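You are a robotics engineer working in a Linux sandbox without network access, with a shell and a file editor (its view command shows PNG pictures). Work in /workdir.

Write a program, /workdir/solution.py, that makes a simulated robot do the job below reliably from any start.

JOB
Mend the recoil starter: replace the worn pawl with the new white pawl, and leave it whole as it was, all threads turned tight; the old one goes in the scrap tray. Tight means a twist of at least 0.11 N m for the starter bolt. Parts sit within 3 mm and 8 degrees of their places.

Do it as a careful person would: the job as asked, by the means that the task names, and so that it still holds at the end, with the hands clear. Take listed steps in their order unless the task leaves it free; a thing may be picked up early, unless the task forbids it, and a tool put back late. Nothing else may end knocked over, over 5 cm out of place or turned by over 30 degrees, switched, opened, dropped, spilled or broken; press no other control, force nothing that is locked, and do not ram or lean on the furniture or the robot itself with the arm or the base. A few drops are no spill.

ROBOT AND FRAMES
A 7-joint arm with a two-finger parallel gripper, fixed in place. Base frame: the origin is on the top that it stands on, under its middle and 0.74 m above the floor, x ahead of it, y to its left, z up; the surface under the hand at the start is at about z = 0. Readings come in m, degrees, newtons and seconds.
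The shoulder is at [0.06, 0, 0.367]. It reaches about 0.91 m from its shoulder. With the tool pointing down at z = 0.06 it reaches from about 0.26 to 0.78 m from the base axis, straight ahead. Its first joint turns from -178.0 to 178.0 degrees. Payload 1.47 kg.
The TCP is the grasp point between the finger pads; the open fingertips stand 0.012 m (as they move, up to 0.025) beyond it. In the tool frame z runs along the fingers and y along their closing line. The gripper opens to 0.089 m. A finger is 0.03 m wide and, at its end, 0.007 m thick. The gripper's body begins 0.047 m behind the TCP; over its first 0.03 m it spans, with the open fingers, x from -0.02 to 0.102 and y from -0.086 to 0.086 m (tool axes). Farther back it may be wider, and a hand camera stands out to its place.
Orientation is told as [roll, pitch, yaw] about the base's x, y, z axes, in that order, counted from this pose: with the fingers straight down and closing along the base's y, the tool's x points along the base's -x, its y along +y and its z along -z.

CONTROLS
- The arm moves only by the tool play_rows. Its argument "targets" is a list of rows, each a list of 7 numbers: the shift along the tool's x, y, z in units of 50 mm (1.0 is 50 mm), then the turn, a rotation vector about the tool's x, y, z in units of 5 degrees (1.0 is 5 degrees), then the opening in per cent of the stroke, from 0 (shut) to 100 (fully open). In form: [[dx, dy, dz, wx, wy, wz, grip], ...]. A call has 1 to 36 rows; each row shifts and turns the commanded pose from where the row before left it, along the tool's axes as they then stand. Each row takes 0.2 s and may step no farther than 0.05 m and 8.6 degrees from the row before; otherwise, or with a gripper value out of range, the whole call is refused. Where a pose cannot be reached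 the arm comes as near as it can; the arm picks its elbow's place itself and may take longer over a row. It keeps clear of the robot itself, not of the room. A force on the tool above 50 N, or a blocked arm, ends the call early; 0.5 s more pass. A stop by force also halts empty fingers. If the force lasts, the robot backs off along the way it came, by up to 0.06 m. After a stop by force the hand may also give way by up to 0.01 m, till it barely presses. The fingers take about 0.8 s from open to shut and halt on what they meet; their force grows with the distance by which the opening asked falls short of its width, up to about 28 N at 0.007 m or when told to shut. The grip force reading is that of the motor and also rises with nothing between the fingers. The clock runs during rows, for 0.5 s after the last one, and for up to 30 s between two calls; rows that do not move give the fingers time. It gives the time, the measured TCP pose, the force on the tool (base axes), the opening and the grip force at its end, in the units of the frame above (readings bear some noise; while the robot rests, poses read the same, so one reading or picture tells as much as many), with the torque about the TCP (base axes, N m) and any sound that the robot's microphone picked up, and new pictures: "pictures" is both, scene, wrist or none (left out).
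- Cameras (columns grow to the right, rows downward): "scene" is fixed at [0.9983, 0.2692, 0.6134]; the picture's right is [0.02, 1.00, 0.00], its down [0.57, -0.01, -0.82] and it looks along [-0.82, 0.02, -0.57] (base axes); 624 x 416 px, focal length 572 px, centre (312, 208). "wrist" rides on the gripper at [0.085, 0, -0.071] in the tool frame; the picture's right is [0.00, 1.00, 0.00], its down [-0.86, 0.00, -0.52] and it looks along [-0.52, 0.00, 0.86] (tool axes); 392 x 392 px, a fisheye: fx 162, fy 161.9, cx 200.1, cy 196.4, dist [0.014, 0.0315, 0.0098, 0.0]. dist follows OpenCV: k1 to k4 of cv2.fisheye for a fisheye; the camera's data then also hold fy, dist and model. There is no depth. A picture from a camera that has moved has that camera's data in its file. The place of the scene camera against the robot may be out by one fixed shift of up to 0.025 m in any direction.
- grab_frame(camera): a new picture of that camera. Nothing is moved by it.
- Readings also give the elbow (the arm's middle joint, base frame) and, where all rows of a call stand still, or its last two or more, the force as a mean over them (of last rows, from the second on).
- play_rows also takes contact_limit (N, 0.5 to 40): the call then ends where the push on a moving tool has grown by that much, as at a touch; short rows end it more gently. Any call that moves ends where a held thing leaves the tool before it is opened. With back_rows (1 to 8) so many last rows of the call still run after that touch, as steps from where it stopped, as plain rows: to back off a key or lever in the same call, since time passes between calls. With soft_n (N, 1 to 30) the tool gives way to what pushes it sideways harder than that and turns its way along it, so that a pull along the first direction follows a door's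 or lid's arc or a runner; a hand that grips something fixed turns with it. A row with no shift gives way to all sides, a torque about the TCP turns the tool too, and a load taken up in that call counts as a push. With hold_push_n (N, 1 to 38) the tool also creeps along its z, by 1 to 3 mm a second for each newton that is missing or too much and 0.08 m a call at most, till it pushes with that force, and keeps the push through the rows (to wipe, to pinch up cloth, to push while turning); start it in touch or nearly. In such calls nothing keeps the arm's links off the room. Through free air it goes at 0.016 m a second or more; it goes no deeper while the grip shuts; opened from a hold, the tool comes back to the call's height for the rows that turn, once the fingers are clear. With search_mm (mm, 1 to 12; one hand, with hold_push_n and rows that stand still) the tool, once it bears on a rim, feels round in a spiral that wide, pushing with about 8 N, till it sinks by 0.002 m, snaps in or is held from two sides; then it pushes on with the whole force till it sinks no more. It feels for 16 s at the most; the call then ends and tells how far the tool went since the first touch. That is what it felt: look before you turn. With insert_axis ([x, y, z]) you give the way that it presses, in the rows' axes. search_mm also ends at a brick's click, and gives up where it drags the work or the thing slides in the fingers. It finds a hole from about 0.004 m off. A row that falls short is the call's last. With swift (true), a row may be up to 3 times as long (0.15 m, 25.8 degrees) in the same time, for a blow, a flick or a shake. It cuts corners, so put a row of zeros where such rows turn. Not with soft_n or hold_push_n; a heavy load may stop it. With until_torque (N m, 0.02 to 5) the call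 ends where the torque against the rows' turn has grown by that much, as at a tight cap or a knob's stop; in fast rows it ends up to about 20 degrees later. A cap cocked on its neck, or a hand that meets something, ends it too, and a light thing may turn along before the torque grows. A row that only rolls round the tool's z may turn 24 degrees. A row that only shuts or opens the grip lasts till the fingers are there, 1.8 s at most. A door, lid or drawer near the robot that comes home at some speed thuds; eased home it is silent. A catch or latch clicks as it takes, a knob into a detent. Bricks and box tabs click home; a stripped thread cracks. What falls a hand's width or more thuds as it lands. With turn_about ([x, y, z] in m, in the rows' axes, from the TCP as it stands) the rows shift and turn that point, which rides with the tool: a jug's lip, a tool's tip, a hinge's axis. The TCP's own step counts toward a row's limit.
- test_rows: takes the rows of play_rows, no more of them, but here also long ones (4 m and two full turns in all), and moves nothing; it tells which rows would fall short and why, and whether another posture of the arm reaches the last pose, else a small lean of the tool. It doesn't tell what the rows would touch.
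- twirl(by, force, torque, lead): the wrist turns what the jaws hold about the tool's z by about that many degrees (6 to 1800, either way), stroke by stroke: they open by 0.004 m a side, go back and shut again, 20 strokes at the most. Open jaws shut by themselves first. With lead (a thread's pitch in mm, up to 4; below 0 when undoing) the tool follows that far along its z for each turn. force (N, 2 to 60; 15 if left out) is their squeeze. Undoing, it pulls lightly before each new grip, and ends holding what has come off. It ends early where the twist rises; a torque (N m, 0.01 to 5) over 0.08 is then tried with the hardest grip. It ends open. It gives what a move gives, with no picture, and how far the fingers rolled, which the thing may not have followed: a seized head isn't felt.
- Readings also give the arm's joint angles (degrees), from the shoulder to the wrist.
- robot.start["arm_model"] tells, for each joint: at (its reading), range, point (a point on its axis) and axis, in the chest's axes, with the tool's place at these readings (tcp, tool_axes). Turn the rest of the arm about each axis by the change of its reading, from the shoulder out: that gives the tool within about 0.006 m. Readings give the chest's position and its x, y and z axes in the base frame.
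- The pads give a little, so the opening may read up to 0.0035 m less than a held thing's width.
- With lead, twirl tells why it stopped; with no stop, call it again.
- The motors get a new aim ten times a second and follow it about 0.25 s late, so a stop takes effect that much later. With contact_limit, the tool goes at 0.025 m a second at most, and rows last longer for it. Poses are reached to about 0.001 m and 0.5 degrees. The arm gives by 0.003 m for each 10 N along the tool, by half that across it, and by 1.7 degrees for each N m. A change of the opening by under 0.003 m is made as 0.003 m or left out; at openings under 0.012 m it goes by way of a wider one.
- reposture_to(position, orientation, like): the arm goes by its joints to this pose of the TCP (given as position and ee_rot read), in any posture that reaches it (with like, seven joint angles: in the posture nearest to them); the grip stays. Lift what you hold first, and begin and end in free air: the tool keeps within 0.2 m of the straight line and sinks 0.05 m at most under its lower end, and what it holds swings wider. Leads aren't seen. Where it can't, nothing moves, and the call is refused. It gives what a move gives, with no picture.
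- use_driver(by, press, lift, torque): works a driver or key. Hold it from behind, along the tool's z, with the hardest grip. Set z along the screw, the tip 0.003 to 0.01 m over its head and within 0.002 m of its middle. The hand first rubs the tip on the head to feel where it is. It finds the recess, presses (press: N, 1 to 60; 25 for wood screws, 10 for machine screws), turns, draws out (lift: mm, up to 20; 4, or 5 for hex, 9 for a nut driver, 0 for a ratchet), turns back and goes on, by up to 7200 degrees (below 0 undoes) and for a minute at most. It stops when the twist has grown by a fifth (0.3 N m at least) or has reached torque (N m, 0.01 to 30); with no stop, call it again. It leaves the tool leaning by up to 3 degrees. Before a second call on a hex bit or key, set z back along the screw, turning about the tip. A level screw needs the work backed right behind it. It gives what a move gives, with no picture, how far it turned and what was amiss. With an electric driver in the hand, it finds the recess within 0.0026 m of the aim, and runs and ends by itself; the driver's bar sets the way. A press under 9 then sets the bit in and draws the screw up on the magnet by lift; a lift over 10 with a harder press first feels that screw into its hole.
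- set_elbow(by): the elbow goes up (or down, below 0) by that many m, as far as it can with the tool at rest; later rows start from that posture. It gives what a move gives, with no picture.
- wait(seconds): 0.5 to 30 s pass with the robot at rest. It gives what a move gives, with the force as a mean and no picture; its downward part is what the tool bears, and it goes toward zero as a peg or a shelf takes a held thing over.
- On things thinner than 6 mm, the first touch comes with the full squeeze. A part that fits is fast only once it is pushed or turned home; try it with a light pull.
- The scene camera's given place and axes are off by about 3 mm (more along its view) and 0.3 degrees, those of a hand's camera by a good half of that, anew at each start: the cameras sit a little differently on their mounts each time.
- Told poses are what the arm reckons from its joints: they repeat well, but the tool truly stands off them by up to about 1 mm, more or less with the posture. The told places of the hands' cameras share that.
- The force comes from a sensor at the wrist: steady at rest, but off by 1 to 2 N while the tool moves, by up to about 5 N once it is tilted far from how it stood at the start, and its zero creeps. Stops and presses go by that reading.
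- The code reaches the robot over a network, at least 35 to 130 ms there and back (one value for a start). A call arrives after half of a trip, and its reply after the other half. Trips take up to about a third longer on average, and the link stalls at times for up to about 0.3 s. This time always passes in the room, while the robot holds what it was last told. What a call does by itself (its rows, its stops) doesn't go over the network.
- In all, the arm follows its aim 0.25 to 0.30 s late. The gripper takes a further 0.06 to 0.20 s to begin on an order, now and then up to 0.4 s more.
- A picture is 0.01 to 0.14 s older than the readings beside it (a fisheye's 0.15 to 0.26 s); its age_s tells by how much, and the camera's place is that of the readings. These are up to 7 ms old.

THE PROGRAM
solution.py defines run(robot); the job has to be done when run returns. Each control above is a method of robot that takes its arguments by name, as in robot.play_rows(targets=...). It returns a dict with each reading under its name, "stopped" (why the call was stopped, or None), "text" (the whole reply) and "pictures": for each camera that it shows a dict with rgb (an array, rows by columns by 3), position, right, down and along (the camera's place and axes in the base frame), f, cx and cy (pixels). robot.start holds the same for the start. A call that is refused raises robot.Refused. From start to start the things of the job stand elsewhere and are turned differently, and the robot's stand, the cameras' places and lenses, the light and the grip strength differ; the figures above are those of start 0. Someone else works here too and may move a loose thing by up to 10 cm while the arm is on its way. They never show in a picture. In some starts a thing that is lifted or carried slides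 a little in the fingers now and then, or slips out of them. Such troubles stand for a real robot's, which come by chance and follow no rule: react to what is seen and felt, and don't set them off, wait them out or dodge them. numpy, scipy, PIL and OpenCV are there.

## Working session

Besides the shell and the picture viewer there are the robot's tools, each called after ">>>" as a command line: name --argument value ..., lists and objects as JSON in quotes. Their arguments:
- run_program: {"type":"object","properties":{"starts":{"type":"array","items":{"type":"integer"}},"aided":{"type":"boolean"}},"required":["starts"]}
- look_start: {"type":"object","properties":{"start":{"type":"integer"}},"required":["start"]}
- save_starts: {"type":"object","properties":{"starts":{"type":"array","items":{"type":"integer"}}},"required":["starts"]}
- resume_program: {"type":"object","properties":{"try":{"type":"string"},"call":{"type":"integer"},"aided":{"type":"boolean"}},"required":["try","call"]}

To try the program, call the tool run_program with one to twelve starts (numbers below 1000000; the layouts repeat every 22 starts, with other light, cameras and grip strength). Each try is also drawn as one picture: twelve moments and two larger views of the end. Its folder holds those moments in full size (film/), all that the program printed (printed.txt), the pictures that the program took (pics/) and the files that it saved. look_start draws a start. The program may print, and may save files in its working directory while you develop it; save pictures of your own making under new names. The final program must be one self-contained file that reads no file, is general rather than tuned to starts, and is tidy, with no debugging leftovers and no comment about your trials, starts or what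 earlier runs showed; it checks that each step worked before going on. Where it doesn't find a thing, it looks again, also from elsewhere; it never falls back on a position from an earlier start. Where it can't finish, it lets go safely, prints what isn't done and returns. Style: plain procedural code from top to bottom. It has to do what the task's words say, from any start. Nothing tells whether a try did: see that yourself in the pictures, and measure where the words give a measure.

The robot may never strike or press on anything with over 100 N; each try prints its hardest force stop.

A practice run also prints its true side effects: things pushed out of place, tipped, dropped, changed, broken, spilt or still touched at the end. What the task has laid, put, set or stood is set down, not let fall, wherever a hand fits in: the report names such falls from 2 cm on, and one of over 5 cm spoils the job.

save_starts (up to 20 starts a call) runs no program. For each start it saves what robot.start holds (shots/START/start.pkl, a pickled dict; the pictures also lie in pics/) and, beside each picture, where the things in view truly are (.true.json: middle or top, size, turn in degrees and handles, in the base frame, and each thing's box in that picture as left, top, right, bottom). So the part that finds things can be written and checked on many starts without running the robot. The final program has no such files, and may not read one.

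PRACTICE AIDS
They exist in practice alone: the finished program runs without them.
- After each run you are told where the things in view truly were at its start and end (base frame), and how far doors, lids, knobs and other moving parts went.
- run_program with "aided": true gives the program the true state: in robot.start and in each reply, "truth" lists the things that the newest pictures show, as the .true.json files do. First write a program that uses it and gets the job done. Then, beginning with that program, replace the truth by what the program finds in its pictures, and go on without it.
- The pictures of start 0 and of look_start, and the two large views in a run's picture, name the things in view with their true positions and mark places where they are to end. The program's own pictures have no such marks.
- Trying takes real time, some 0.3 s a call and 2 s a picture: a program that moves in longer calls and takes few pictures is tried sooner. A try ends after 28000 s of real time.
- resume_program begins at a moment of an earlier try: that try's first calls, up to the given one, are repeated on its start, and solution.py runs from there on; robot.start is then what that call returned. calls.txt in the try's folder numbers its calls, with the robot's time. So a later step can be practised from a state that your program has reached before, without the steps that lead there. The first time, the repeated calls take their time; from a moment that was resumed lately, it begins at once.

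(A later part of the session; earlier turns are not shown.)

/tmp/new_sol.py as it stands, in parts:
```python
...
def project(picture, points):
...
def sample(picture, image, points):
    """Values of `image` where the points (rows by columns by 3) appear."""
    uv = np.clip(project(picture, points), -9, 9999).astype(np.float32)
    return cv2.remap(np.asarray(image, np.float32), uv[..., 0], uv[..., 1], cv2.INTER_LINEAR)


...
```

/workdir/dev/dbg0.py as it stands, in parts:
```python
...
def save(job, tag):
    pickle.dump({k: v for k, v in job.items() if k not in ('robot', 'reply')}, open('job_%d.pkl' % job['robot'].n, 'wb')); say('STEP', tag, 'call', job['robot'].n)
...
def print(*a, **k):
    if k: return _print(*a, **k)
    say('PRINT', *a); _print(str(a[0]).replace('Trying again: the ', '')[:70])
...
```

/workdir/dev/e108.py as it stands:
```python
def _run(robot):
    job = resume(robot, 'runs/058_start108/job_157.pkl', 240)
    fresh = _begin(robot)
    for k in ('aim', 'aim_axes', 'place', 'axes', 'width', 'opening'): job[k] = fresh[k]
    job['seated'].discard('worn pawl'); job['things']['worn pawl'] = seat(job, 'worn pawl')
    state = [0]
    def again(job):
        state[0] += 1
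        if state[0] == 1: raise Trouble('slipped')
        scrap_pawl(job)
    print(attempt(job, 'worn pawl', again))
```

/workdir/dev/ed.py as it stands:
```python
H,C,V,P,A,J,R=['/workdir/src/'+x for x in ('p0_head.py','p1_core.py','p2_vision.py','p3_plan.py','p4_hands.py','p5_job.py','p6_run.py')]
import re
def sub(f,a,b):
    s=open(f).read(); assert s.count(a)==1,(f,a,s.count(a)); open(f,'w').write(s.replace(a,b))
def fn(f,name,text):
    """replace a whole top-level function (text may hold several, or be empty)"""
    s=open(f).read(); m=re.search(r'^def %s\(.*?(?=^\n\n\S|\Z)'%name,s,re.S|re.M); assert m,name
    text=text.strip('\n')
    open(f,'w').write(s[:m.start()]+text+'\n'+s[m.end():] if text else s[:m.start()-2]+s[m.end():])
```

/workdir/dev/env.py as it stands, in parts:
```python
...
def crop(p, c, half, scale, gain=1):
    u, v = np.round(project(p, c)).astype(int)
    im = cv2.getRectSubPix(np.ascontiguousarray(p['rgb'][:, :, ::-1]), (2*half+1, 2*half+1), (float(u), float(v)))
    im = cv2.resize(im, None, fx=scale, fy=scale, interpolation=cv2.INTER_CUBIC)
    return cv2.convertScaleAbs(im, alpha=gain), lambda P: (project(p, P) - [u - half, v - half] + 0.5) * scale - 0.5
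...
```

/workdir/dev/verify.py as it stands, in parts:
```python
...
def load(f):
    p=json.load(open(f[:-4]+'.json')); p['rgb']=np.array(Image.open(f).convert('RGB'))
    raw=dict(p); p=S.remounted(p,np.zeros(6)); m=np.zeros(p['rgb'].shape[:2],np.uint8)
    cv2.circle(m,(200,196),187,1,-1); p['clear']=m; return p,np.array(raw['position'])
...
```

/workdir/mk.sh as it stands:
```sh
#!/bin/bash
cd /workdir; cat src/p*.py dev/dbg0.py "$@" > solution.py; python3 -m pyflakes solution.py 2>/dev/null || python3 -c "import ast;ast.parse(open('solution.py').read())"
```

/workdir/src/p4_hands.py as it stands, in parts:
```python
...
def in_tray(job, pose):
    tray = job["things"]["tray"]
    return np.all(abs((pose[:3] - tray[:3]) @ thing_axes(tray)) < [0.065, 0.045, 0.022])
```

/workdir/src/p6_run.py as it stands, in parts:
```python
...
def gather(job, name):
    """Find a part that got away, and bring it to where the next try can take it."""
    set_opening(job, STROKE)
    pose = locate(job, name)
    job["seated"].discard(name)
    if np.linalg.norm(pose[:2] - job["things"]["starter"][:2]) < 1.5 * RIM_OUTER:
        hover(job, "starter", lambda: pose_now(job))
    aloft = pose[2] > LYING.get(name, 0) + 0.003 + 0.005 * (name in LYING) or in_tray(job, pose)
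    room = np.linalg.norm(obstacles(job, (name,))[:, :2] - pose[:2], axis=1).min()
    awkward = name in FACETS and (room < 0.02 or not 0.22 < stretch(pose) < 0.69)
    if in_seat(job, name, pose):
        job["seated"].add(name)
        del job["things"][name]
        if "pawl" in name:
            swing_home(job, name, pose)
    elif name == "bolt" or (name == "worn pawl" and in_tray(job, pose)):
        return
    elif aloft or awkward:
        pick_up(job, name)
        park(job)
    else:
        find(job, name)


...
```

```bash
cd /workdir && sed -n 1,26p runs/061_start108/log.txt | cut -c1-200; ls runs/061_start108/pics | grep png | head -5; ls runs/061_start108/film; cd runs/061_start108; python3 -c "
from PIL import Image, ImageDraw
import glob
f=sorted(glob.glob('pics/*wrist.png'), key=lambda s:int(s[5:].split('_')[0]))[:3]
W=392
im=Image.new('RGB',(W*3,W))
for i,k in enumerate(f):
    a=Image.open(k).convert('RGB'); ImageDraw.Draw(a).text((5,5),str(k),fill=(255,255,0)); im.paste(a,(i*W,0))
im.save('/tmp/m108.png')
"
```

```text
STEP again call 240
PRINT Trying again: slipped
#240 free_hand
    #241 play[8] 541.8 [0.5215, 0.2772, 0.1395] [34.6  0.1] err [ 0.1  0.2 -0.4] F [-0.4, -0.1, -0.1] M -0.01 w 0.0888 q [41, 28, -11, 112, 8, 40, -9] 
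#241 gather worn pawl
    #242 set_opening 542.6 [0.5216, 0.2773, 0.1395] [34.6  0.1] err [ 0.2  0.3 -0.4] F [-0.4, 0.0, 0.0] M 0.0 w 0.0888 q [41, 29, -11, 112, 8, 40, -9] 
#242 locate worn pawl
    #243 play 546.4 [0.2751, 0.1755, 0.1288] [39.1 -0. ] err [-0.3 -0.  -0.2] F [-0.4, 0.0, 0.2] M 0.0 w 0.0888 q [46, -10, -8, 168, -4, 22, 3] 
    #245 play 549.2 [0.1821, 0.2361, 0.1289] [-13.4  -0. ] err [ 0.1  0.5 -0.1] F [-0.3, 0.1, 0.1] M 0.0 w 0.0888 q [54, -12, 10, 170, 6, 22, 72] 
    #247 play 551.4 [0.2532, 0.2146, 0.1286] [-43.5   0. ] err [ 0.1  0.1 -0.3] F [-0.4, 0.2, 0.1] M 0.0 w 0.0888 q [41, -8, 8, 166, 2, 22, 90] 
#248 spot_fallen worn pawl . [  0.3069   0.2003   0.0377 326.6015   0.    ]
   = spot_fallen ([ 0.3993  0.286   0.0695 56.6717  0.    ], 0.2161)
    #249 play 561.3 [0.2203, 0.3075, 0.1287] [-41.8  -0. ] err [-0.2  0.3 -0.3] F [-0.3, 0.1, -0.1] M -0.01 w 0.0888 q [46, 2, 16, 154, -1, 24, 105] 
    #251 play 563.1 [0.1884, 0.2621, 0.1284] [-57.3  -0. ] err [ 0.4 -0.2 -0.5] F [-0.2, 0.3, 0.0] M 0.0 w 0.0888 q [48, -7, 18, 165, 6, 22, 117] 
    #253 play 565.5 [0.3029, 0.2614, 0.1286] [-84.7  -0. ] err [ 0.1 -0.5 -0.3] F [-0.3, 0.1, 0.0] M -0.01 w 0.0888 q [36, 4, 10, 152, -1, 24, 132] 
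#254 spot_fallen worn pawl . [  0.2761   0.2062   0.0003 326.6015   0.    ]
    T worn pawl [0.815, 0.422, 0.005] -179.0 90 [-0.002, 0.013]
   = spot_fallen ([  0.4101   0.3293   0.0029 196.2408 270.    ], 0.1229)
    #255 play 578.0 [0.6021, 0.4205, 0.1283] [-88.3   0. ] err [ 0.3 -0.1 -0.6] F [-0.2, 0.2, -0.1] M -0.01 w 0.0888 q [36, 58, 4, 63, -4, 60, 128] 
    #257 play 580.0 [0.6116, 0.3422, 0.1287] [-94.7  -0. ] err [ 0.4 -0.2 -0.3] F [-0.2, 0.2, 0.0] M -0.01 w 0.0888 q [30, 48, 2, 79, -2, 52, 128] 
    #259 play 581.8 [0.6558, 0.3802, 0.1286] [-79.2   0. ] err [ 0.1  0.1 -0.3] F [-0.2, 0.3, -0.2] M -0.01 w 0.0888 q [30, 64, 5, 50, -5, 65, 114] 
#260 spot_fallen worn pawl . [0.6267 0.2966 0.     8.2638 0.    ]
    T worn pawl [0.815, 0.422, 0.005] -179.0 90 [-0.002, 0.013]
   = spot_fallen ([  0.6111   0.249    0.0174 277.6428 180.    ], 0.3883)
    #261 play 590.1 [0.5502, 0.3472, 0.1283] [-77.5   0. ] err [-0.2 -0.2 -0.6] F [-0.2, 0.1, -0.2] M -0.01 w 0.0888 q [31, 40, 5, 95, -4, 46, 116] 
    #263 play 592.1 [0.6113, 0.2893, 0.1282] [-84.9  -0. ] err [-0.  -0.  -0.7] F [-0.3, 0.2, 0.1] M -0.01 w 0.0888 q [26, 43, 3, 88, -2, 49, 114] 
1001_wrist.png
1003_wrist.png
1006_wrist.png
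1008_wrist.png
1010_wrist.png
00_391s.png
01_503s.png
02_700s.png
03_854s.png
04_1055s.png
05_1394s.png
06_1601s.png
07_1908s.png
08_2204s.png
09_2483s.png
10_2965s.png
11_3027s.png
```

View /tmp/m108.png

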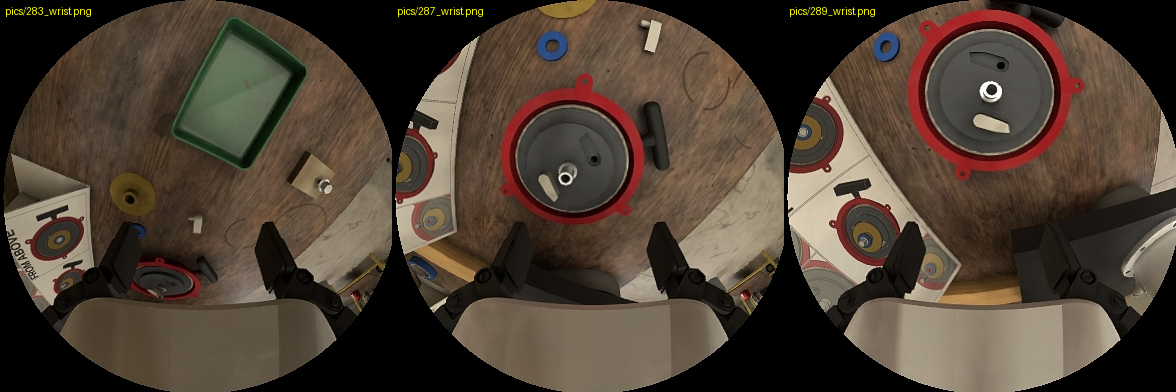

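```bash
cd /workdir && sed -i "s/, 240)/, 257)/; s/    job\['seated'\].discard/    job['opening'] = 0\n    print(str((robot.start['position'], robot.start['width'])))\n    if abs(robot.start['width'] - 0.032) > 0.003: return\n    job['seated'].discard/" dev/e108.py && cat dev/e108.py && ./mk.sh dev/e108.py
```

```text
def _run(robot):
    job = resume(robot, 'runs/058_start108/job_157.pkl', 257)
    fresh = _begin(robot)
    for k in ('aim', 'aim_axes', 'place', 'axes', 'width', 'opening'): job[k] = fresh[k]
    job['opening'] = 0
    print(str((robot.start['position'], robot.start['width'])))
    if abs(robot.start['width'] - 0.032) > 0.003: return
    job['seated'].discard('worn pawl'); job['things']['worn pawl'] = seat(job, 'worn pawl')
    state = [0]
    def again(job):
        state[0] += 1
        if state[0] == 1: raise Trouble('slipped')
        scrap_pawl(job)
    print(attempt(job, 'worn pawl', again))
```

>>> resume_program --try "057_start108" --call 257 --aided true

```text
start 108: the program ran to its end; ended at 3554 s after 1300 calls; force stops 0; side effects: none; picture: runs/062_start108/film.png
truly, at the start (base frame, m): recoil starter middle [0.283, 0.202, 0.031], turned -34.0 degrees; white pawl middle [0.246, 0.213, 0.032], turned 146.0 degrees; white pawl middle [0.667, 0.177, 0.011], turned -110.0 degrees; guide plate middle [0.276, 0.207, 0.051], turned -34.0 degrees; brake washer middle [0.276, 0.207, 0.059], turned -34.0 degrees; starter bolt middle [0.276, 0.207, 0.057], turned -34.0 degrees; worn pawl middle [0.307, 0.2, 0.032], turned -34.0 degrees; scrap top [0.627, 0.297, 0.004], turned 8.0 degrees; pawl block middle [0.617, 0.154, 0.008], turned 8.0 degrees
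truly, at the end (base frame, m): recoil starter middle [0.283, 0.203, 0.031], turned -31.0 degrees; white pawl middle [0.246, 0.213, 0.032], turned 149.0 degrees; white pawl middle [0.449, 0.235, 0.006], turned -151.0 degrees; guide plate middle [0.437, 0.34, 0.007], turned -48.0 degrees; brake washer middle [0.373, 0.307, 0.003], turned -45.0 degrees; starter bolt middle [0.623, 0.128, 0.022], turned 165.0 degrees; worn pawl middle [0.41, 0.333, 0.007], turned -68.0 degrees; scrap top [0.627, 0.297, 0.004], turned 8.0 degrees; starter leaflet middle [0.186, 0.461, 0.133], turned 12.0 degrees; length of timber middle [-0.119, 0.35, 0.019], turned 95.0 degrees
([0.337, 0.1961, 0.0578], 0.0324)
Trying again: slipped
fingers do not come down beside the worn pawl
worn pawl is not to be seen
worn pawl is not to be seen
worn pawl is not to be seen
worn pawl is not to be seen
worn pawl is not to be seen
worn pawl is not to be seen
worn pawl is not to be seen
worn pawl is not to be seen
False
```

```bash
cd /workdir && grep -v "^    #[0-9]* play \|REPOSTURE" runs/062_start108/log.txt | sed -n 8,62p | cut -c1-190; ls runs/062_start108/*.pkl | sort -V | head -8
```

```text
    #260 set_opening 582.5 [0.336, 0.1959, 0.1159] [  1.3 -15.1] err [-0.8 -0.2 -1.7] F [-0.3, 0.4, -0.2] M 0.01 w 0.0888 q [52, 11, -19, 144, 17, 41, 17] 
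#260 locate worn pawl
#266 spot_fallen worn pawl . [  0.3069   0.2003   0.0377 326.6015   0.    ]
    T worn pawl [0.331, 0.196, 0.031] -89.0 90 [0.024, 0.039]
   = spot_fallen ([  0.3353   0.1962   0.0321   1.9509 270.    ], 0.7249)
   = locate [  0.3353   0.1962   0.0321   1.9509 270.    ]
#266 hover starter <lambda>
   = hover [  0.2761   0.207    0.0001 328.3977   0.    ]
    #269 set_opening 599.0 [0.2521, 0.2141, 0.1275] [-43.5   0. ] err [-0.8 -0.3 -1.3] F [-0.3, 0.2, -0.1] M 0.0 w 0.046 q [49, -7, -1, 166, -1, 22, 93] 
    #271 play[8] 604.5 [0.3374, 0.1968, 0.0916] [  2. -28.] err [-0.2  0.4 -0.3] F [-0.4, 0.2, -0.2] M 0.02 w 0.046 q [42, 22, -13, 132, 21, 53, 10] 
#271 take worn pawl [  0.3353   0.1962   0.0321   1.9509 270.    ] [  0.3377   0.1963   0.0569   1.9509 -28.    ] 0.0340
#271 come_down worn pawl [  0.3377   0.1963   0.0569   1.9509 -28.    ]
    #272 play[4] 607.7 [0.337, 0.1966, 0.0575] [  2. -28.] err [-0.6  0.2  0.2] F [-0.4, 0.2, 0.4] M 0.03 w 0.046 q [41, 28, -11, 131, 24, 49, 8] stopped in row 12: the force on the tool cha
#272 shut_on worn pawl [  0.3353   0.1962   0.0321   1.9509 270.    ] 0.0340
    #273 set_opening 609.0 [0.338, 0.1964, 0.0594] [  2. -28.] err [0.4 0.  2.1] F [0.0, -0.7, 4.8] M 0.01 w 0.0328 q [41, 28, -11, 132, 24, 49, 8] 
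    #274 play[5] 610.2 [0.3377, 0.1964, 0.0719] [  2. -28.] err [ 0.1  0.  -0.4] F [-0.1, 0.4, -0.3] M 0.03 w 0.0328 q [41, 26, -12, 132, 22, 51, 9] 
#274 park
#274 set_down [ 0.4125  0.3329  0.0314 43.3634  0.    ]
    #276 play[8] 617.1 [0.4127, 0.3337, 0.0513] [43.4  0. ] err [ 0.2  0.7 -0.1] F [-0.2, 0.1, -0.1] M 0.0 w 0.0328 q [47, 33, -3, 123, 5, 24, -4] 
    #277 play[3] 619.4 [0.4128, 0.3338, 0.0422] [43.4  0. ] err [0.2 0.6 0. ] F [-0.4, -0.1, 0.0] M 0.0 w 0.0328 q [47, 35, -3, 123, 5, 23, -4] stopped in row 8: the force on the tool change
#277 let_go
    #278 set_opening 620.4 [0.4128, 0.3339, 0.0422] [43.4  0. ] err [0.2 0.7 0. ] F [-0.3, 0.1, -0.2] M 0.0 w 0.0445 q [47, 35, -3, 123, 5, 22, -4] 
#279 find tray
#281 recognise tray . [0.6267 0.2966 0.     8.2638 0.    ] 0.1400
   = recognise [0.6263 0.2967 0.     8.1706 0.    ]
   = find [0.6263 0.2967 0.     8.1706 0.    ]
    #282 set_opening 626.8 [0.5514, 0.258, 0.1688] [27.6 -0. ] err [-0.1  0.7 -0.2] F [-0.4, 0.1, 0.0] M 0.0 w 0.0244 q [36, 28, -10, 107, 6, 46, -4] 
    #284 play[8] 634.2 [0.4132, 0.3477, 0.06] [-46.6   0. ] err [-0.6  0.3 -0.1] F [-0.1, 0.1, 0.0] M 0.0 w 0.0244 q [60, 34, -14, 121, 18, 26, 78] 
#284 take worn pawl [  0.4201   0.3408   0.006   43.3543 -62.6002] [  0.414    0.3473   0.0251 313.3543   0.    ] 0.0120
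    #285 play[3] 638.1 [0.4131, 0.3474, 0.0385] [-46.6   0. ] err [-0.7  0.   0.1] F [-0.4, 0.3, 0.3] M 0.0 w 0.0244 q [59, 38, -13, 120, 20, 24, 77] stopped in row 16: the force on the tool
PRINT Trying again: the fingers do not come down beside the worn pawl
#285 free_hand
    #286 play[8] 641.1 [0.4137, 0.3475, 0.0987] [-46.6   0. ] err [-0.1  0.1  0.2] F [-0.5, 0.0, 0.0] M -0.01 w 0.0244 q [62, 29, -17, 122, 16, 31, 80] 
#286 gather worn pawl
    #287 set_opening 642.6 [0.4138, 0.3474, 0.0988] [-46.6   0. ] err [0.  0.  0.3] F [-0.2, 0.2, 0.1] M -0.01 w 0.0888 q [62, 29, -17, 122, 16, 31, 80] 
#287 locate worn pawl
#293 spot_fallen worn pawl . [  0.4201   0.3408   0.006   43.3543 -62.6002]
    T worn pawl [0.41, 0.333, 0.007] -68.0 90 [0.0, 0.015]
   = spot_fallen ([ 0.3331  0.2541  0.0193 39.5568  0.    ], 0.0592)
#299 spot_fallen worn pawl . [  0.2761   0.207    0.0001 328.3977   0.    ]
    T worn pawl [0.41, 0.333, 0.007] -68.0 90 [0.0, 0.015]
   = spot_fallen ([  0.4048   0.3351   0.0062  16.2056 180.    ], 0.3506)
#305 spot_fallen worn pawl . [  0.4048   0.3351   0.0062  16.2056 180.    ]
    T worn pawl [0.41, 0.333, 0.007] -68.0 90 [0.0, 0.015]
   = spot_fallen ([  0.4349   0.3366   0.0509 157.0262  90.    ], 0.0581)
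#311 spot_fallen worn pawl . [0.6263 0.2967 0.     8.1706 0.    ]
    T worn pawl [0.41, 0.333, 0.007] -68.0 90 [0.0, 0.015]
   = spot_fallen ([  0.6101   0.248    0.0169 278.0446 180.    ], 0.4428)
#317 spot_fallen worn pawl . [  0.6101   0.248    0.0169 278.0446 180.    ]
    T worn pawl [0.41, 0.333, 0.007] -68.0 90 [0.0, 0.015]
   = spot_fallen ([  0.6977   0.2754   0.0128   4.7977 180.    ], 0.3187)
#323 spot_fallen worn pawl . [  0.6977   0.2754   0.0128   4.7977 180.    ]
    T worn pawl [0.41, 0.333, 0.007] -68.0 90 [0.0, 0.015]
   = spot_fallen ([  0.6185   0.2523   0.0211 280.8798 180.    ], 0.3473)
#329 spot_fallen worn pawl . [0.5801 0.3408 0.006 ]
runs/062_start108/fall_266.pkl
runs/062_start108/fall_293.pkl
runs/062_start108/fall_299.pkl
runs/062_start108/fall_305.pkl
runs/062_start108/fall_311.pkl
runs/062_start108/fall_317.pkl
runs/062_start108/fall_323.pkl
runs/062_start108/fall_329.pkl
```

```bash
cd /workdir && sed -n '1,97p;138,300p' src/p2_vision.py
```

```text
# ---------------------------------------------------------------- pictures

def remounted(picture, mount):
    """The picture with its camera shifted and turned by `mount` (camera axes)."""
    told = np.array([picture["right"], picture["down"], picture["along"]])
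    return dict(picture, eye=picture["position"] + mount[:3] @ told,
                frame=Rotation.from_rotvec(mount[3:]).as_matrix() @ told)


def project(picture, points):
    q = (np.asarray(points) - picture["eye"]) @ picture["frame"].T
    if "dist" in picture:
        off = np.hypot(q[..., 0], q[..., 1]) + 1e-12
        angle = np.arctan2(off, q[..., 2])
        scale = angle * np.polyval(np.r_[picture["dist"][::-1], 1], angle ** 2) / off
    else:
        scale = 1 / np.maximum(q[..., 2], 1e-3)
    return np.stack([picture["cx"] + picture["f"] * scale * q[..., 0],
                     picture["cy"] + picture.get("fy", picture["f"]) * scale * q[..., 1]], -1) - 0.5


def sample(picture, image, points):
    """Values of `image` where the points (rows by columns by 3) appear."""
    uv = np.clip(project(picture, points), -9, 9999).astype(np.float32)
    return cv2.remap(np.asarray(image, np.float32), uv[..., 0], uv[..., 1], cv2.INTER_LINEAR)


def tinted(colours, name):
    return np.min(colours @ np.float32(np.atleast_2d(TINTS[name]).T), -1)


def clear_view(picture, place, axes, width):
    """Mask of a hand picture without the hand itself and the dark corners."""
    mask = np.zeros(picture["rgb"].shape[:2], np.uint8)
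    cv2.circle(mask, (round(picture["cx"]), round(picture["cy"])), min(mask.shape) // 2 - 9, 1, -1)
    tip, half = tip_reach(width), width / 2
    blade = [(half - 0.002, tip + 0.002), (half + 0.010, tip + 0.002), (half + 0.018, tip - 0.017),
             (half + 0.018, tip - 0.05), (half - 0.002, tip - 0.05)]
    link = [(half - 0.002, tip - 0.03), (half + 0.022, tip - 0.03), (half + 0.075, -0.05), (half - 0.002, -0.07)]
    parts = [[(x, side * y, z) for y, z in outline for x in (-0.017, 0.017)]
             for outline in (blade, link) for side in (-1, 1)]
    parts += [[(0.022, y + dy, z) for dy in (0, 0.025) for z in (-0.039, -0.15)] for y in np.arange(-0.1, 0.09, 0.025)]
    for part in parts:
        corners = project(picture, place + np.array(part) @ axes.T)
        cv2.fillConvexPoly(mask, cv2.convexHull(np.round(corners).astype(np.int32)), 0)
    return mask


def hand_picture(job):
    picture = remounted(job["robot"].grab_frame(camera="wrist")["pictures"]["wrist"], job["mount"])
    picture["clear"] = clear_view(picture, job["place"], job["axes"], job["width"])
    return picture


def scene_picture(job):
    picture = remounted(job["robot"].grab_frame(camera="scene")["pictures"]["scene"], np.zeros(6))
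    picture["clear"] = np.ones(picture["rgb"].shape[:2], np.uint8)
    return picture


def level_grid(middle, half, cell):
    steps = np.arange(-round(half / cell), round(half / cell) + 1) * cell
    x, y = np.meshgrid(middle[0] + steps, middle[1] + steps)
    return np.stack([x, y, np.full_like(x, middle[2])], -1)


def from_above(picture, grid):
    """The picture laid onto a level grid, and where that is really seen."""
    return sample(picture, picture["rgb"], grid), sample(picture, picture["clear"], grid) > 0.99


def mosaic(pictures, grid):
    """Log colours on a level grid, as the median over the pictures, and where any of them sees."""
    views = [from_above(picture, grid) for picture in pictures]
    count = sum(seen.astype(int) for _, seen in views)
    ranked = np.sort([np.where(seen[..., None], rgb, 255) for rgb, seen in views], 0)
    middle = np.take_along_axis(ranked, (count // 2)[None, ..., None], 0)[0]
    return np.log(middle + 8), count > 0


# ---------------------------------------------------------------- shapes

def disc(radius, *heights, at=(0, 0)):
    rim = radius * toward(np.arange(0.0, 360.0, 5 if radius > 0.02 else 15))
    return np.vstack([rim + at_height(at, z) for z in heights])


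def slab(outline, *heights):
    return np.array([(x, y, z) for x, y in outline for z in heights])


def box(half_x, half_y, *heights):
    return slab([(half_x, half_y), (-half_x, half_y), (-half_x, -half_y), (half_x, -half_y)], *heights)


        pieces = [box(0, 0.005, 0.001, BOLT_HEAD) + [0.007, 0, 0], box(0, 0.0023, 0.004, -BOLT_SHANK) + [0.003, 0, 0]]
    for corners in pieces + holes:
        uv = np.float32(project(picture, placed(pose, corners)))
        order = cv2.convexHull(uv, returnPoints=False)[:, 0]
        order = np.r_[order, order[0]]
        rims.append((corners[order], uv[order]))
    points, normals = [], []
    for index, (corners, uv) in enumerate(rims):
        sides = np.diff(uv, axis=0)
        way = np.r_[0, np.cumsum(np.linalg.norm(sides, axis=1))]
        at = np.arange(0.01, way[-1], max(1.2, way[-1] / 100))
        spots = np.stack([np.interp(at, way, column) for column in np.c_[corners, uv].T], -1)
        keep = (spots[:, 2] > BLOCK_TOP - 0.001) | (name != "block")
        for other in range(len(pieces)):
            if other != index < len(pieces):
                keep &= [cv2.pointPolygonTest(rims[other][1], tuple(spot[3:]), True) < -1 for spot in spots]
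        outward = unit(sides[np.searchsorted(way, at) - 1])[:, ::-1] * [1, -1]
        points.append(spots[keep, :3])
        normals.append(outward[keep] * (1 if index < len(pieces) else -1))
    return np.vstack(points), np.vstack(normals)


def find_edges(picture, image, uv, normals, reach):
    """Where `image` falls most steeply along each normal: the pixels, and the fall (nan if hidden)."""
    steps = np.arange(-reach - 1, reach + 1.01, 0.25)
    line = (uv[:, None] + steps[:, None] * normals[:, None]).transpose(2, 0, 1)[::-1]
    values = ndimage.map_coordinates(image, line, order=1)
    fall = -4 * ndimage.gaussian_filter1d(values, 3, axis=1, order=1, mode="nearest")
    best = np.argmax((fall * (1 - 0.5 * (steps / reach) ** 2))[:, 4:-4], 1) + 4
    rows = np.arange(len(best))
    for _ in range(2):
        best += np.sign(fall[rows, best + 1] - fall[rows, best - 1]).astype(int) * (
            fall[rows, best] < np.maximum(fall[rows, best + 1], fall[rows, best - 1]))
    a, b, c = (fall[rows, best + k] for k in (-1, 0, 1))
    pixels = uv + (steps[best] + 0.125 * np.clip((a - c) / (a - 2 * b + c - 1e-9), -1, 1))[:, None] * normals
    seen = ndimage.map_coordinates(picture["clear"], line, order=0)[:, [0, -1]].all(1)
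    return pixels, np.where(seen, b * (b >= np.maximum(a, c)), np.nan)


def contrast(pictures, name, pose):
    """How much brighter it is just inside a thing's outline than just outside."""
    steps = [0.0]
    for picture in pictures:
        points, normals = silhouette(picture, name, pose)
        sides = (project(picture, placed(pose, points)) + np.multiply.outer([-2.5, 2.5], normals)).T[::-1]
        values = ndimage.map_coordinates(tinted(np.log(picture["rgb"] + 8.0), name), sides, order=1)
        steps += list(values[ndimage.map_coordinates(picture["clear"], sides, order=0).all(1)] @ [1, -1])
    return np.median(steps)


def fit_shape(pictures, name, pose, free=(0, 1, 3), reaches=(5, 3, 2, 2)):
    """Fit the free parts of a thing's pose to the edges seen.  Gives the pose and the share that fits.

    Six more numbers after the pose stand for the hand camera's mounting.
    """
    def view(picture):
        return remounted(picture, pose[5:]) if len(pose) > 5 else picture

    def misfit(values):
        pose[free] = values
        parts = [np.sum((project(view(picture), placed(pose, points)) - pixels) * normals, 1)
                 for picture, points, normals, pixels in edges]
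        return np.concatenate(parts + [80 * pose[5:]])

    first, pose, free = pose, np.array(pose, float), list(free)
    images = [tinted(picture["rgb"], name) for picture in pictures]
    for reach in reaches:
        edges, in_view = [], 0
        for picture, image in zip(map(view, pictures), images):
            points, normals = silhouette(picture, name, pose)
            pixels, fall = find_edges(picture, image, project(picture, placed(pose, points)), normals, reach)
            found = fall > max(1.5, 0.2 * np.percentile(np.nan_to_num(fall), 80))
            edges.append((picture, points[found], normals[found], pixels[found]))
            in_view += np.where(np.isfinite(fall), 1, 0 if name in ("starter", "tray") else 0.5).sum()
        count = sum(len(edge[1]) for edge in edges)
        if count < 4 * len(free):
            return pose, 0.0
        result = least_squares(misfit, pose[free], loss="cauchy", f_scale=0.2 * reach, x_scale="jac", max_nfev=20)
        pose[free] = result.x
        if np.linalg.norm(pose[:3] - first[:3]) > 0.04:
            return pose, 0.0
    glare = np.clip(np.median(result.fun[:count]), -0.7, 0.7)
    share = np.sum(np.exp(-((result.fun[:count] - glare) / 0.8) ** 2)) / in_view
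    return pose, share * np.clip(contrast(map(view, pictures), name, pose) / (1.5 * SURE[name][0]), 0, 1)


# ---------------------------------------------------------------- finding things

def marks(pictures, name, middle, half, z=0.0):
    """Places around `middle` where a patch of the thing's colour and size shows: (score, pose), best first."""
    pieces, holes = shape_of(name)
    size = abs(pieces[0][:, :2]).max()
    cell = 0.004 if size > 0.05 else 0.002
    grid = level_grid(at_height(middle, z + pieces[0][:, 2].max() * (name != "bolt")), half + size, cell)
    colours, seen = mosaic(pictures, grid)
    if not seen.any():
        return []
    image = tinted(colours, name)
    image, seen = np.float32(np.maximum(image, np.percentile(image[seen], 25)) * seen), np.float32(seen)
    local = level_grid(np.zeros(3), 1.3 * size + 5 * cell, cell)
    best, best_heading = np.full(image.shape, -9.0), np.zeros(image.shape)
    for heading in range(0, 1 if name in ("starter", "washer", "plate", "bolt") else 180, 15):
        body, hollow = np.zeros((2,) + local.shape[:2], np.uint8)
        for mask, parts in ((body, pieces[:1]), (hollow, holes[:1])):
            for part in parts:
                corners = (part @ turn("z", heading).T)[:, :2] / cell + len(local) // 2
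                cv2.fillConvexPoly(mask, cv2.convexHull(np.round(corners).astype(np.int32)), 1)
        inner = ndimage.binary_erosion(body > hollow)
        outer = ndimage.binary_dilation(body, iterations=4) & ~ndimage.binary_dilation(body)
        own = local @ turn("z", heading)
        quarters = [(sx * own[..., 0] >= 0) & (sy * own[..., 1] >= 0) for sx in (-1, 1) for sy in (-1, 1)]
        kernels = [np.float32(zone & quarter) for zone in (inner, outer) for quarter in quarters]
        means = np.array([cv2.filter2D(image, -1, kernel) / np.maximum(cv2.filter2D(seen, -1, kernel), 0.5)
                          for kernel in kernels])
        steps = np.sort(np.where(means[4:] * means[:4] == 0, 0, means[:4] - means[4:]), 0)
        score = steps[:2].mean(0) * (cv2.filter2D(seen, -1, np.float32(outer) / outer.sum()) > 0.7)
        best_heading[score > best] = heading
        best = np.maximum(best, score)
    peaks = np.argwhere((best == ndimage.maximum_filter(best, round(2 * size / cell))) & (best > 0.1))
    found = [(best[i, j], np.r_[grid[i, j, :2], z, best_heading[i, j], 0]) for i, j in peaks]
    return sorted(found, key=lambda mark: -mark[0])


def starter_turn(pictures, middle):
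    """Direction of the pull handle: the lugs leave three choices, and the dark one is it."""
    ring = at_height(middle, RIM_TOP) + np.multiply.outer([0.089, 0.093, 0.097], toward(np.arange(0.0, 360.0)))
    red = sum(((rgb[..., 0] > 2.2 * rgb[..., 1] + 5) & seen).mean(0)
              for rgb, seen in (from_above(picture, ring) for picture in pictures))
    lugs = ndimage.uniform_filter1d(red, 9, mode="wrap") - ndimage.uniform_filter1d(red, 25, mode="wrap")
    choices = np.argmax(lugs.reshape(3, 120).sum(0)) + np.array(LUG_ANGLES)
    probes = np.array([(x, y, 0.015) for x in (HANDLE_OUT, HANDLE_OUT + 0.026) for y in np.linspace(-0.03, 0.03, 13)])
    probes = np.array([at_height(middle, 0) + probes @ turn("z", choice).T for choice in choices])
    darkness = 0
    for picture in pictures:
        rgb, seen = from_above(picture, probes)
        darkness += np.sum(np.clip(np.log((rgb[:, 13:, 0] + 5) / (rgb[:, :13, 0] + 5)), -0.5, 0.5)
                           * seen[:, 13:] * seen[:, :13], 1)
    return float(choices[np.argmax(darkness)])


def bare_bench(pictures, grid, starter):
    """Which cells of the grid are bare wood: coloured like that by the starter, its grain alike in all pictures."""
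    grains, count = [], 0
    for picture in pictures:
        rgb, seen = from_above(picture, grid)
        light = cv2.GaussianBlur(np.log(rgb.sum(-1) + 20), (0, 0), 0.6)
        seen = ndimage.binary_erosion(seen, iterations=3)
        grains.append(seen * np.clip(light - cv2.medianBlur(light, 5), -0.02, 0.02))
        count = count + seen
    power = np.sum(np.square(grains), 0)
    alike = (ndimage.gaussian_filter(np.sum(grains, 0) ** 2 - power, 3)
             / (ndimage.gaussian_filter(power * (count - 1), 3) + 1e-9))
    colours = cv2.GaussianBlur(mosaic(pictures, grid)[0], (0, 0), 1.0)
    near = abs(np.linalg.norm(grid[..., :2] - starter[:2], axis=-1) - 0.14) < 0.04
    plain = (alike > 0.45 * np.percentile(alike[near], 70)) & (count > 1)
    plain &= np.hypot(*np.gradient(colours, axis=(0, 1))).max(-1) < 0.085
    near &= plain
    tone = colours @ np.array([[1, -1, 0], [0, 1, -1], [0.07, 0.07, 0.07]]).T
    plain &= np.linalg.norm(tone - np.median(tone[near], 0), axis=-1) < 0.2
    labels = ndimage.label(ndimage.binary_opening(plain, iterations=3))[0]
    return (np.bincount(labels[near], minlength=labels.max() + 1) > 0.1 * near.sum())[labels] & (labels > 0)
```

```bash
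cd /workdir && cat src/p*.py > solution.py; ls dev | tr '\n' ' '; python3 - <<'E'
import pickle, numpy as np, solution as s
from PIL import Image
np.set_printoptions(suppress=True, precision=3)
print(pickle.load(open('runs/058_start108/job_157.pkl','rb'))['things']['plate'])
name, middle, pics, truth, job = pickle.load(open('runs/062_start108/fall_293.pkl','rb'))
im=Image.new('RGB',(1200,400))
for i,p in enumerate(pics):
    u,v=s.project(p,np.array([.415,.333,.007])).astype(int)
    im.paste(Image.fromarray(p['rgb']).crop((u-50,v-50,u+50,v+50)).resize((400,400),Image.BICUBIC),(400*i,0))
    print([s.sample(p,p['rgb'],np.array([[q]]))[0,0] for q in ([.41,.333,.012],[.46,.35,.003],[.38,.36,0],[.40,.28,0])])
im.save('/tmp/m.png')
E
```

```text
dbg0.py e0.py e1.py e10.py e108.py e11.py e12.py e13.py e14.py e15.py e16.py e17.py e18.py e19.py e2.py e3.py e4.py e5.py e6.py e7.py e8.py e9.py ed.py elb.py env.py fit1.py fit2.py fitlib.py kin.py lib0.py mos.py nip.py pecks.py pk2.py qs.py qs2.py slim.py smoke.py st.py st2.py stn.py t1.py t10.py t11.py t12.py t13.py t14.py t15.py t16.py t17.py t18.py t19.py t2.py t20.py t21.py t22.py t23.py t24.py t25.py t26.py t3.py t30.py t31.py t32.py t33.py t4.py t5.py t6.py t7.py t8.py t9.py v1.py v2.py verify.py viz.py [  0.452   0.116   0.    -73.611  -0.2  ]
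[array([102.102,  66.613,  30.051], dtype=float32), array([129.592, 104.   ,  43.594], dtype=float32), array([88.256, 68.068, 49.875], dtype=float32), array([91.188, 72.5  , 55.844], dtype=float32)]
[array([110.173,  74.75 ,  39.505], dtype=float32), array([135.406, 107.938,  44.469], dtype=float32), array([84.422, 64.094, 45.422], dtype=float32), array([104.984,  85.949,  67.895], dtype=float32)]
[array([95.537, 61.645, 26.062], dtype=float32), array([123.086,  97.023,  40.125], dtype=float32), array([72.29 , 54.168, 36.196], dtype=float32), array([92.773, 74.061, 56.061], dtype=float32)]
```

View /tmp/m.png

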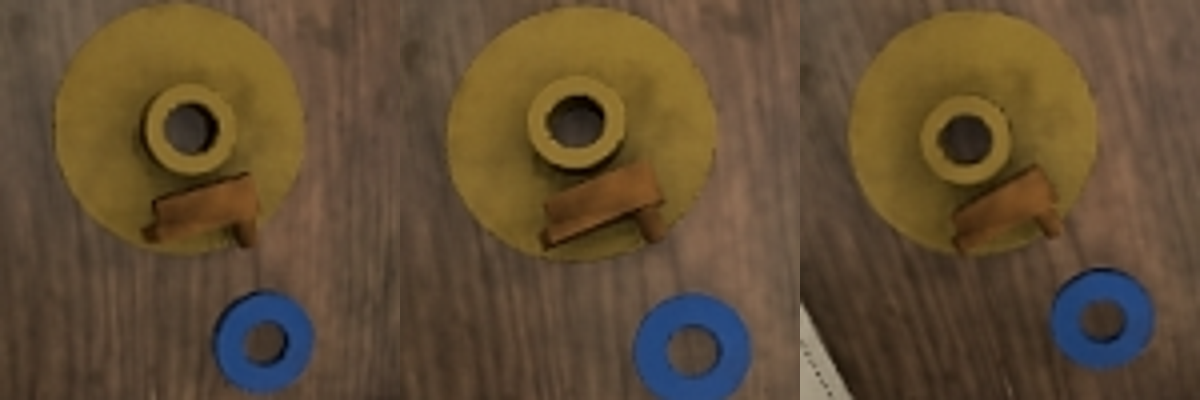

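```bash
cd /workdir && ls -d runs/04[78]_* runs/05[67]_* | wc -l; cat runs/04[78]_*/printed.txt runs/05[67]_*/printed.txt | grep Trying | cut -c1-70 | sort | uniq -c | sort -rn; python3 - <<'E'
import pickle, glob, numpy as np, collections
seen=collections.OrderedDict()
for f in sorted(glob.glob('runs/*/fall_*.pkl')):
    try: d=pickle.load(open(f,'rb'))
    except Exception as e: continue
    if d[0]!='worn pawl': continue
    t=[t for t in d[3] if t['name']=='worn pawl']
    if t and np.hypot(*(np.array(t[0]['centre'][:2])-d[1][:2]))<0.09: seen.setdefault((f.split('/')[1],tuple(np.round(t[0]['centre'],2))),[]).append(f.split('_')[-1][:-4])
for k,v in seen.items(): print(k[0],[float(x) for x in k[1]],v[:6])
E
grep -n "def best_fit" -A32 src/p2_vision.py
```

```text
44
     10 Trying again: a place is out of reach
      7 Trying again: the plate slipped from the fingers
      6 Trying again: the pawl is not in the fingers
      5 Trying again: the worn pawl is not in the fingers
      3 Trying again: the washer is not in the fingers
      3 Trying again: the plate is not in the fingers
      2 Trying again: the washer slipped from the fingers
      2 Trying again: the pawl slipped from the fingers
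      2 Trying again: the bolt slipped from the fingers
      1 Trying again: the worn pawl slipped from the fingers
      1 Trying again: the fingers do not come down beside the worn pawl
027_start11 [0.44, 0.14, 0.01] ['249', '255']
027_start4 [0.3, 0.38, 0.03] ['223']
027_start8 [0.44, 0.56, 0.02] ['186']
061_start108 [0.82, 0.42, 0.0] ['1019', '1306', '339', '363', '500', '516']
062_start108 [0.41, 0.33, 0.01] ['1004', '1016', '1050', '1081', '1095', '1107']
062_start108 [0.33, 0.2, 0.03] ['266']
390:def best_fit(pictures, name, found, fallen=False):
391-    """The pose that fits best among those that the marks stand for, and its share."""
392-    def free(guess):
393-        tips_freely = name in FACETS or (name == "bolt" and not upright(guess))
394-        return range(4 + tips_freely) if fallen else FREE[name]
395-
396-    fits = [fit_shape(pictures, name, guess, free(guess)) for _, pose in found for guess in guesses(pictures, name, pose, fallen)]
397-    return max(fits, key=lambda fit: fit[1], default=(None, 0.0))
```

```bash
cd /workdir && python3 - <<'E'
exec(open('/workdir/dev/ed.py').read())
sub(R, '''(name == "worn pawl" and in_tray(job, pose)):''', '''(name == "worn pawl" and aloft):''')
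E
sed -i "s/    state = \[0\]/    job['things']['plate'][:2] = .437, .34; job['things']['washer'][:2] = .373, .307; job['things']['pawl'][:2] = .449, .235\n    state = [0]/" dev/e108.py; ./mk.sh dev/e108.py; ./ck | tail -1
```

```text
smoke ok
```

>>> resume_program --try "057_start108" --call 257 --aided true

```text
start 108: the program ran to its end; ended at 633 s after 26 calls; force stops 0; side effects: none; picture: runs/063_start108/film.png
truly, at the start (base frame, m): recoil starter middle [0.283, 0.202, 0.031], turned -34.0 degrees; white pawl middle [0.246, 0.213, 0.032], turned 146.0 degrees; white pawl middle [0.667, 0.177, 0.011], turned -110.0 degrees; guide plate middle [0.276, 0.207, 0.051], turned -34.0 degrees; brake washer middle [0.276, 0.207, 0.059], turned -34.0 degrees; starter bolt middle [0.276, 0.207, 0.057], turned -34.0 degrees; worn pawl middle [0.307, 0.2, 0.032], turned -34.0 degrees; scrap top [0.627, 0.297, 0.004], turned 8.0 degrees; pawl block middle [0.617, 0.154, 0.008], turned 8.0 degrees
truly, at the end (base frame, m): recoil starter middle [0.282, 0.204, 0.031], turned -30.0 degrees; white pawl middle [0.245, 0.213, 0.032], turned 150.0 degrees; white pawl middle [0.449, 0.235, 0.006], turned -151.0 degrees; guide plate middle [0.437, 0.34, 0.007], turned -48.0 degrees; brake washer middle [0.373, 0.307, 0.003], turned -45.0 degrees; starter bolt middle [0.623, 0.128, 0.022], turned 165.0 degrees; worn pawl middle [0.626, 0.294, 0.009], turned -24.0 degrees; scrap top [0.627, 0.297, 0.004], turned 8.0 degrees; pawl block middle [0.62, 0.14, 0.008], turned 11.0 degrees; scrap tray middle [0.627, 0.297, 0.015], turned 8.0 degrees; stabilizer bottle middle [1.025, 0.233, 0.04], turned 8.0 degrees
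([0.337, 0.1961, 0.0578], 0.0324)
Trying again: slipped
True
```

```bash
cd /workdir && cat src/p*.py > solution.py && cp solution.py keep/v4.py && ./ck | tail -1 && diff keep/v3.py solution.py; grep -c "pickle\|truth\|open(" solution.py
```

```text
smoke ok
47a48
> WORN_LENGTH = 0.034                                      # a worn tip makes a pawl feel shorter
1301c1302
< def pawl_grips(pawl):
---
> def pawl_grips(pawl, length):
1304c1305
<     ends = pinches(foot, pawl[3] + np.array([0, 180]), PAWL_LENGTH, 2.0)
---
>     ends = pinches(foot, pawl[3] + np.array([0, 180]), length, 2.0)
1323c1324
<         return pawl_grips(pose)
---
>         return pawl_grips(pose, WORN_LENGTH if name == "worn pawl" else PAWL_LENGTH)
1746c1747
<     elif name == "bolt" or (name == "worn pawl" and in_tray(job, pose)):
---
>     elif name == "bolt" or (name == "worn pawl" and aloft):
0
```

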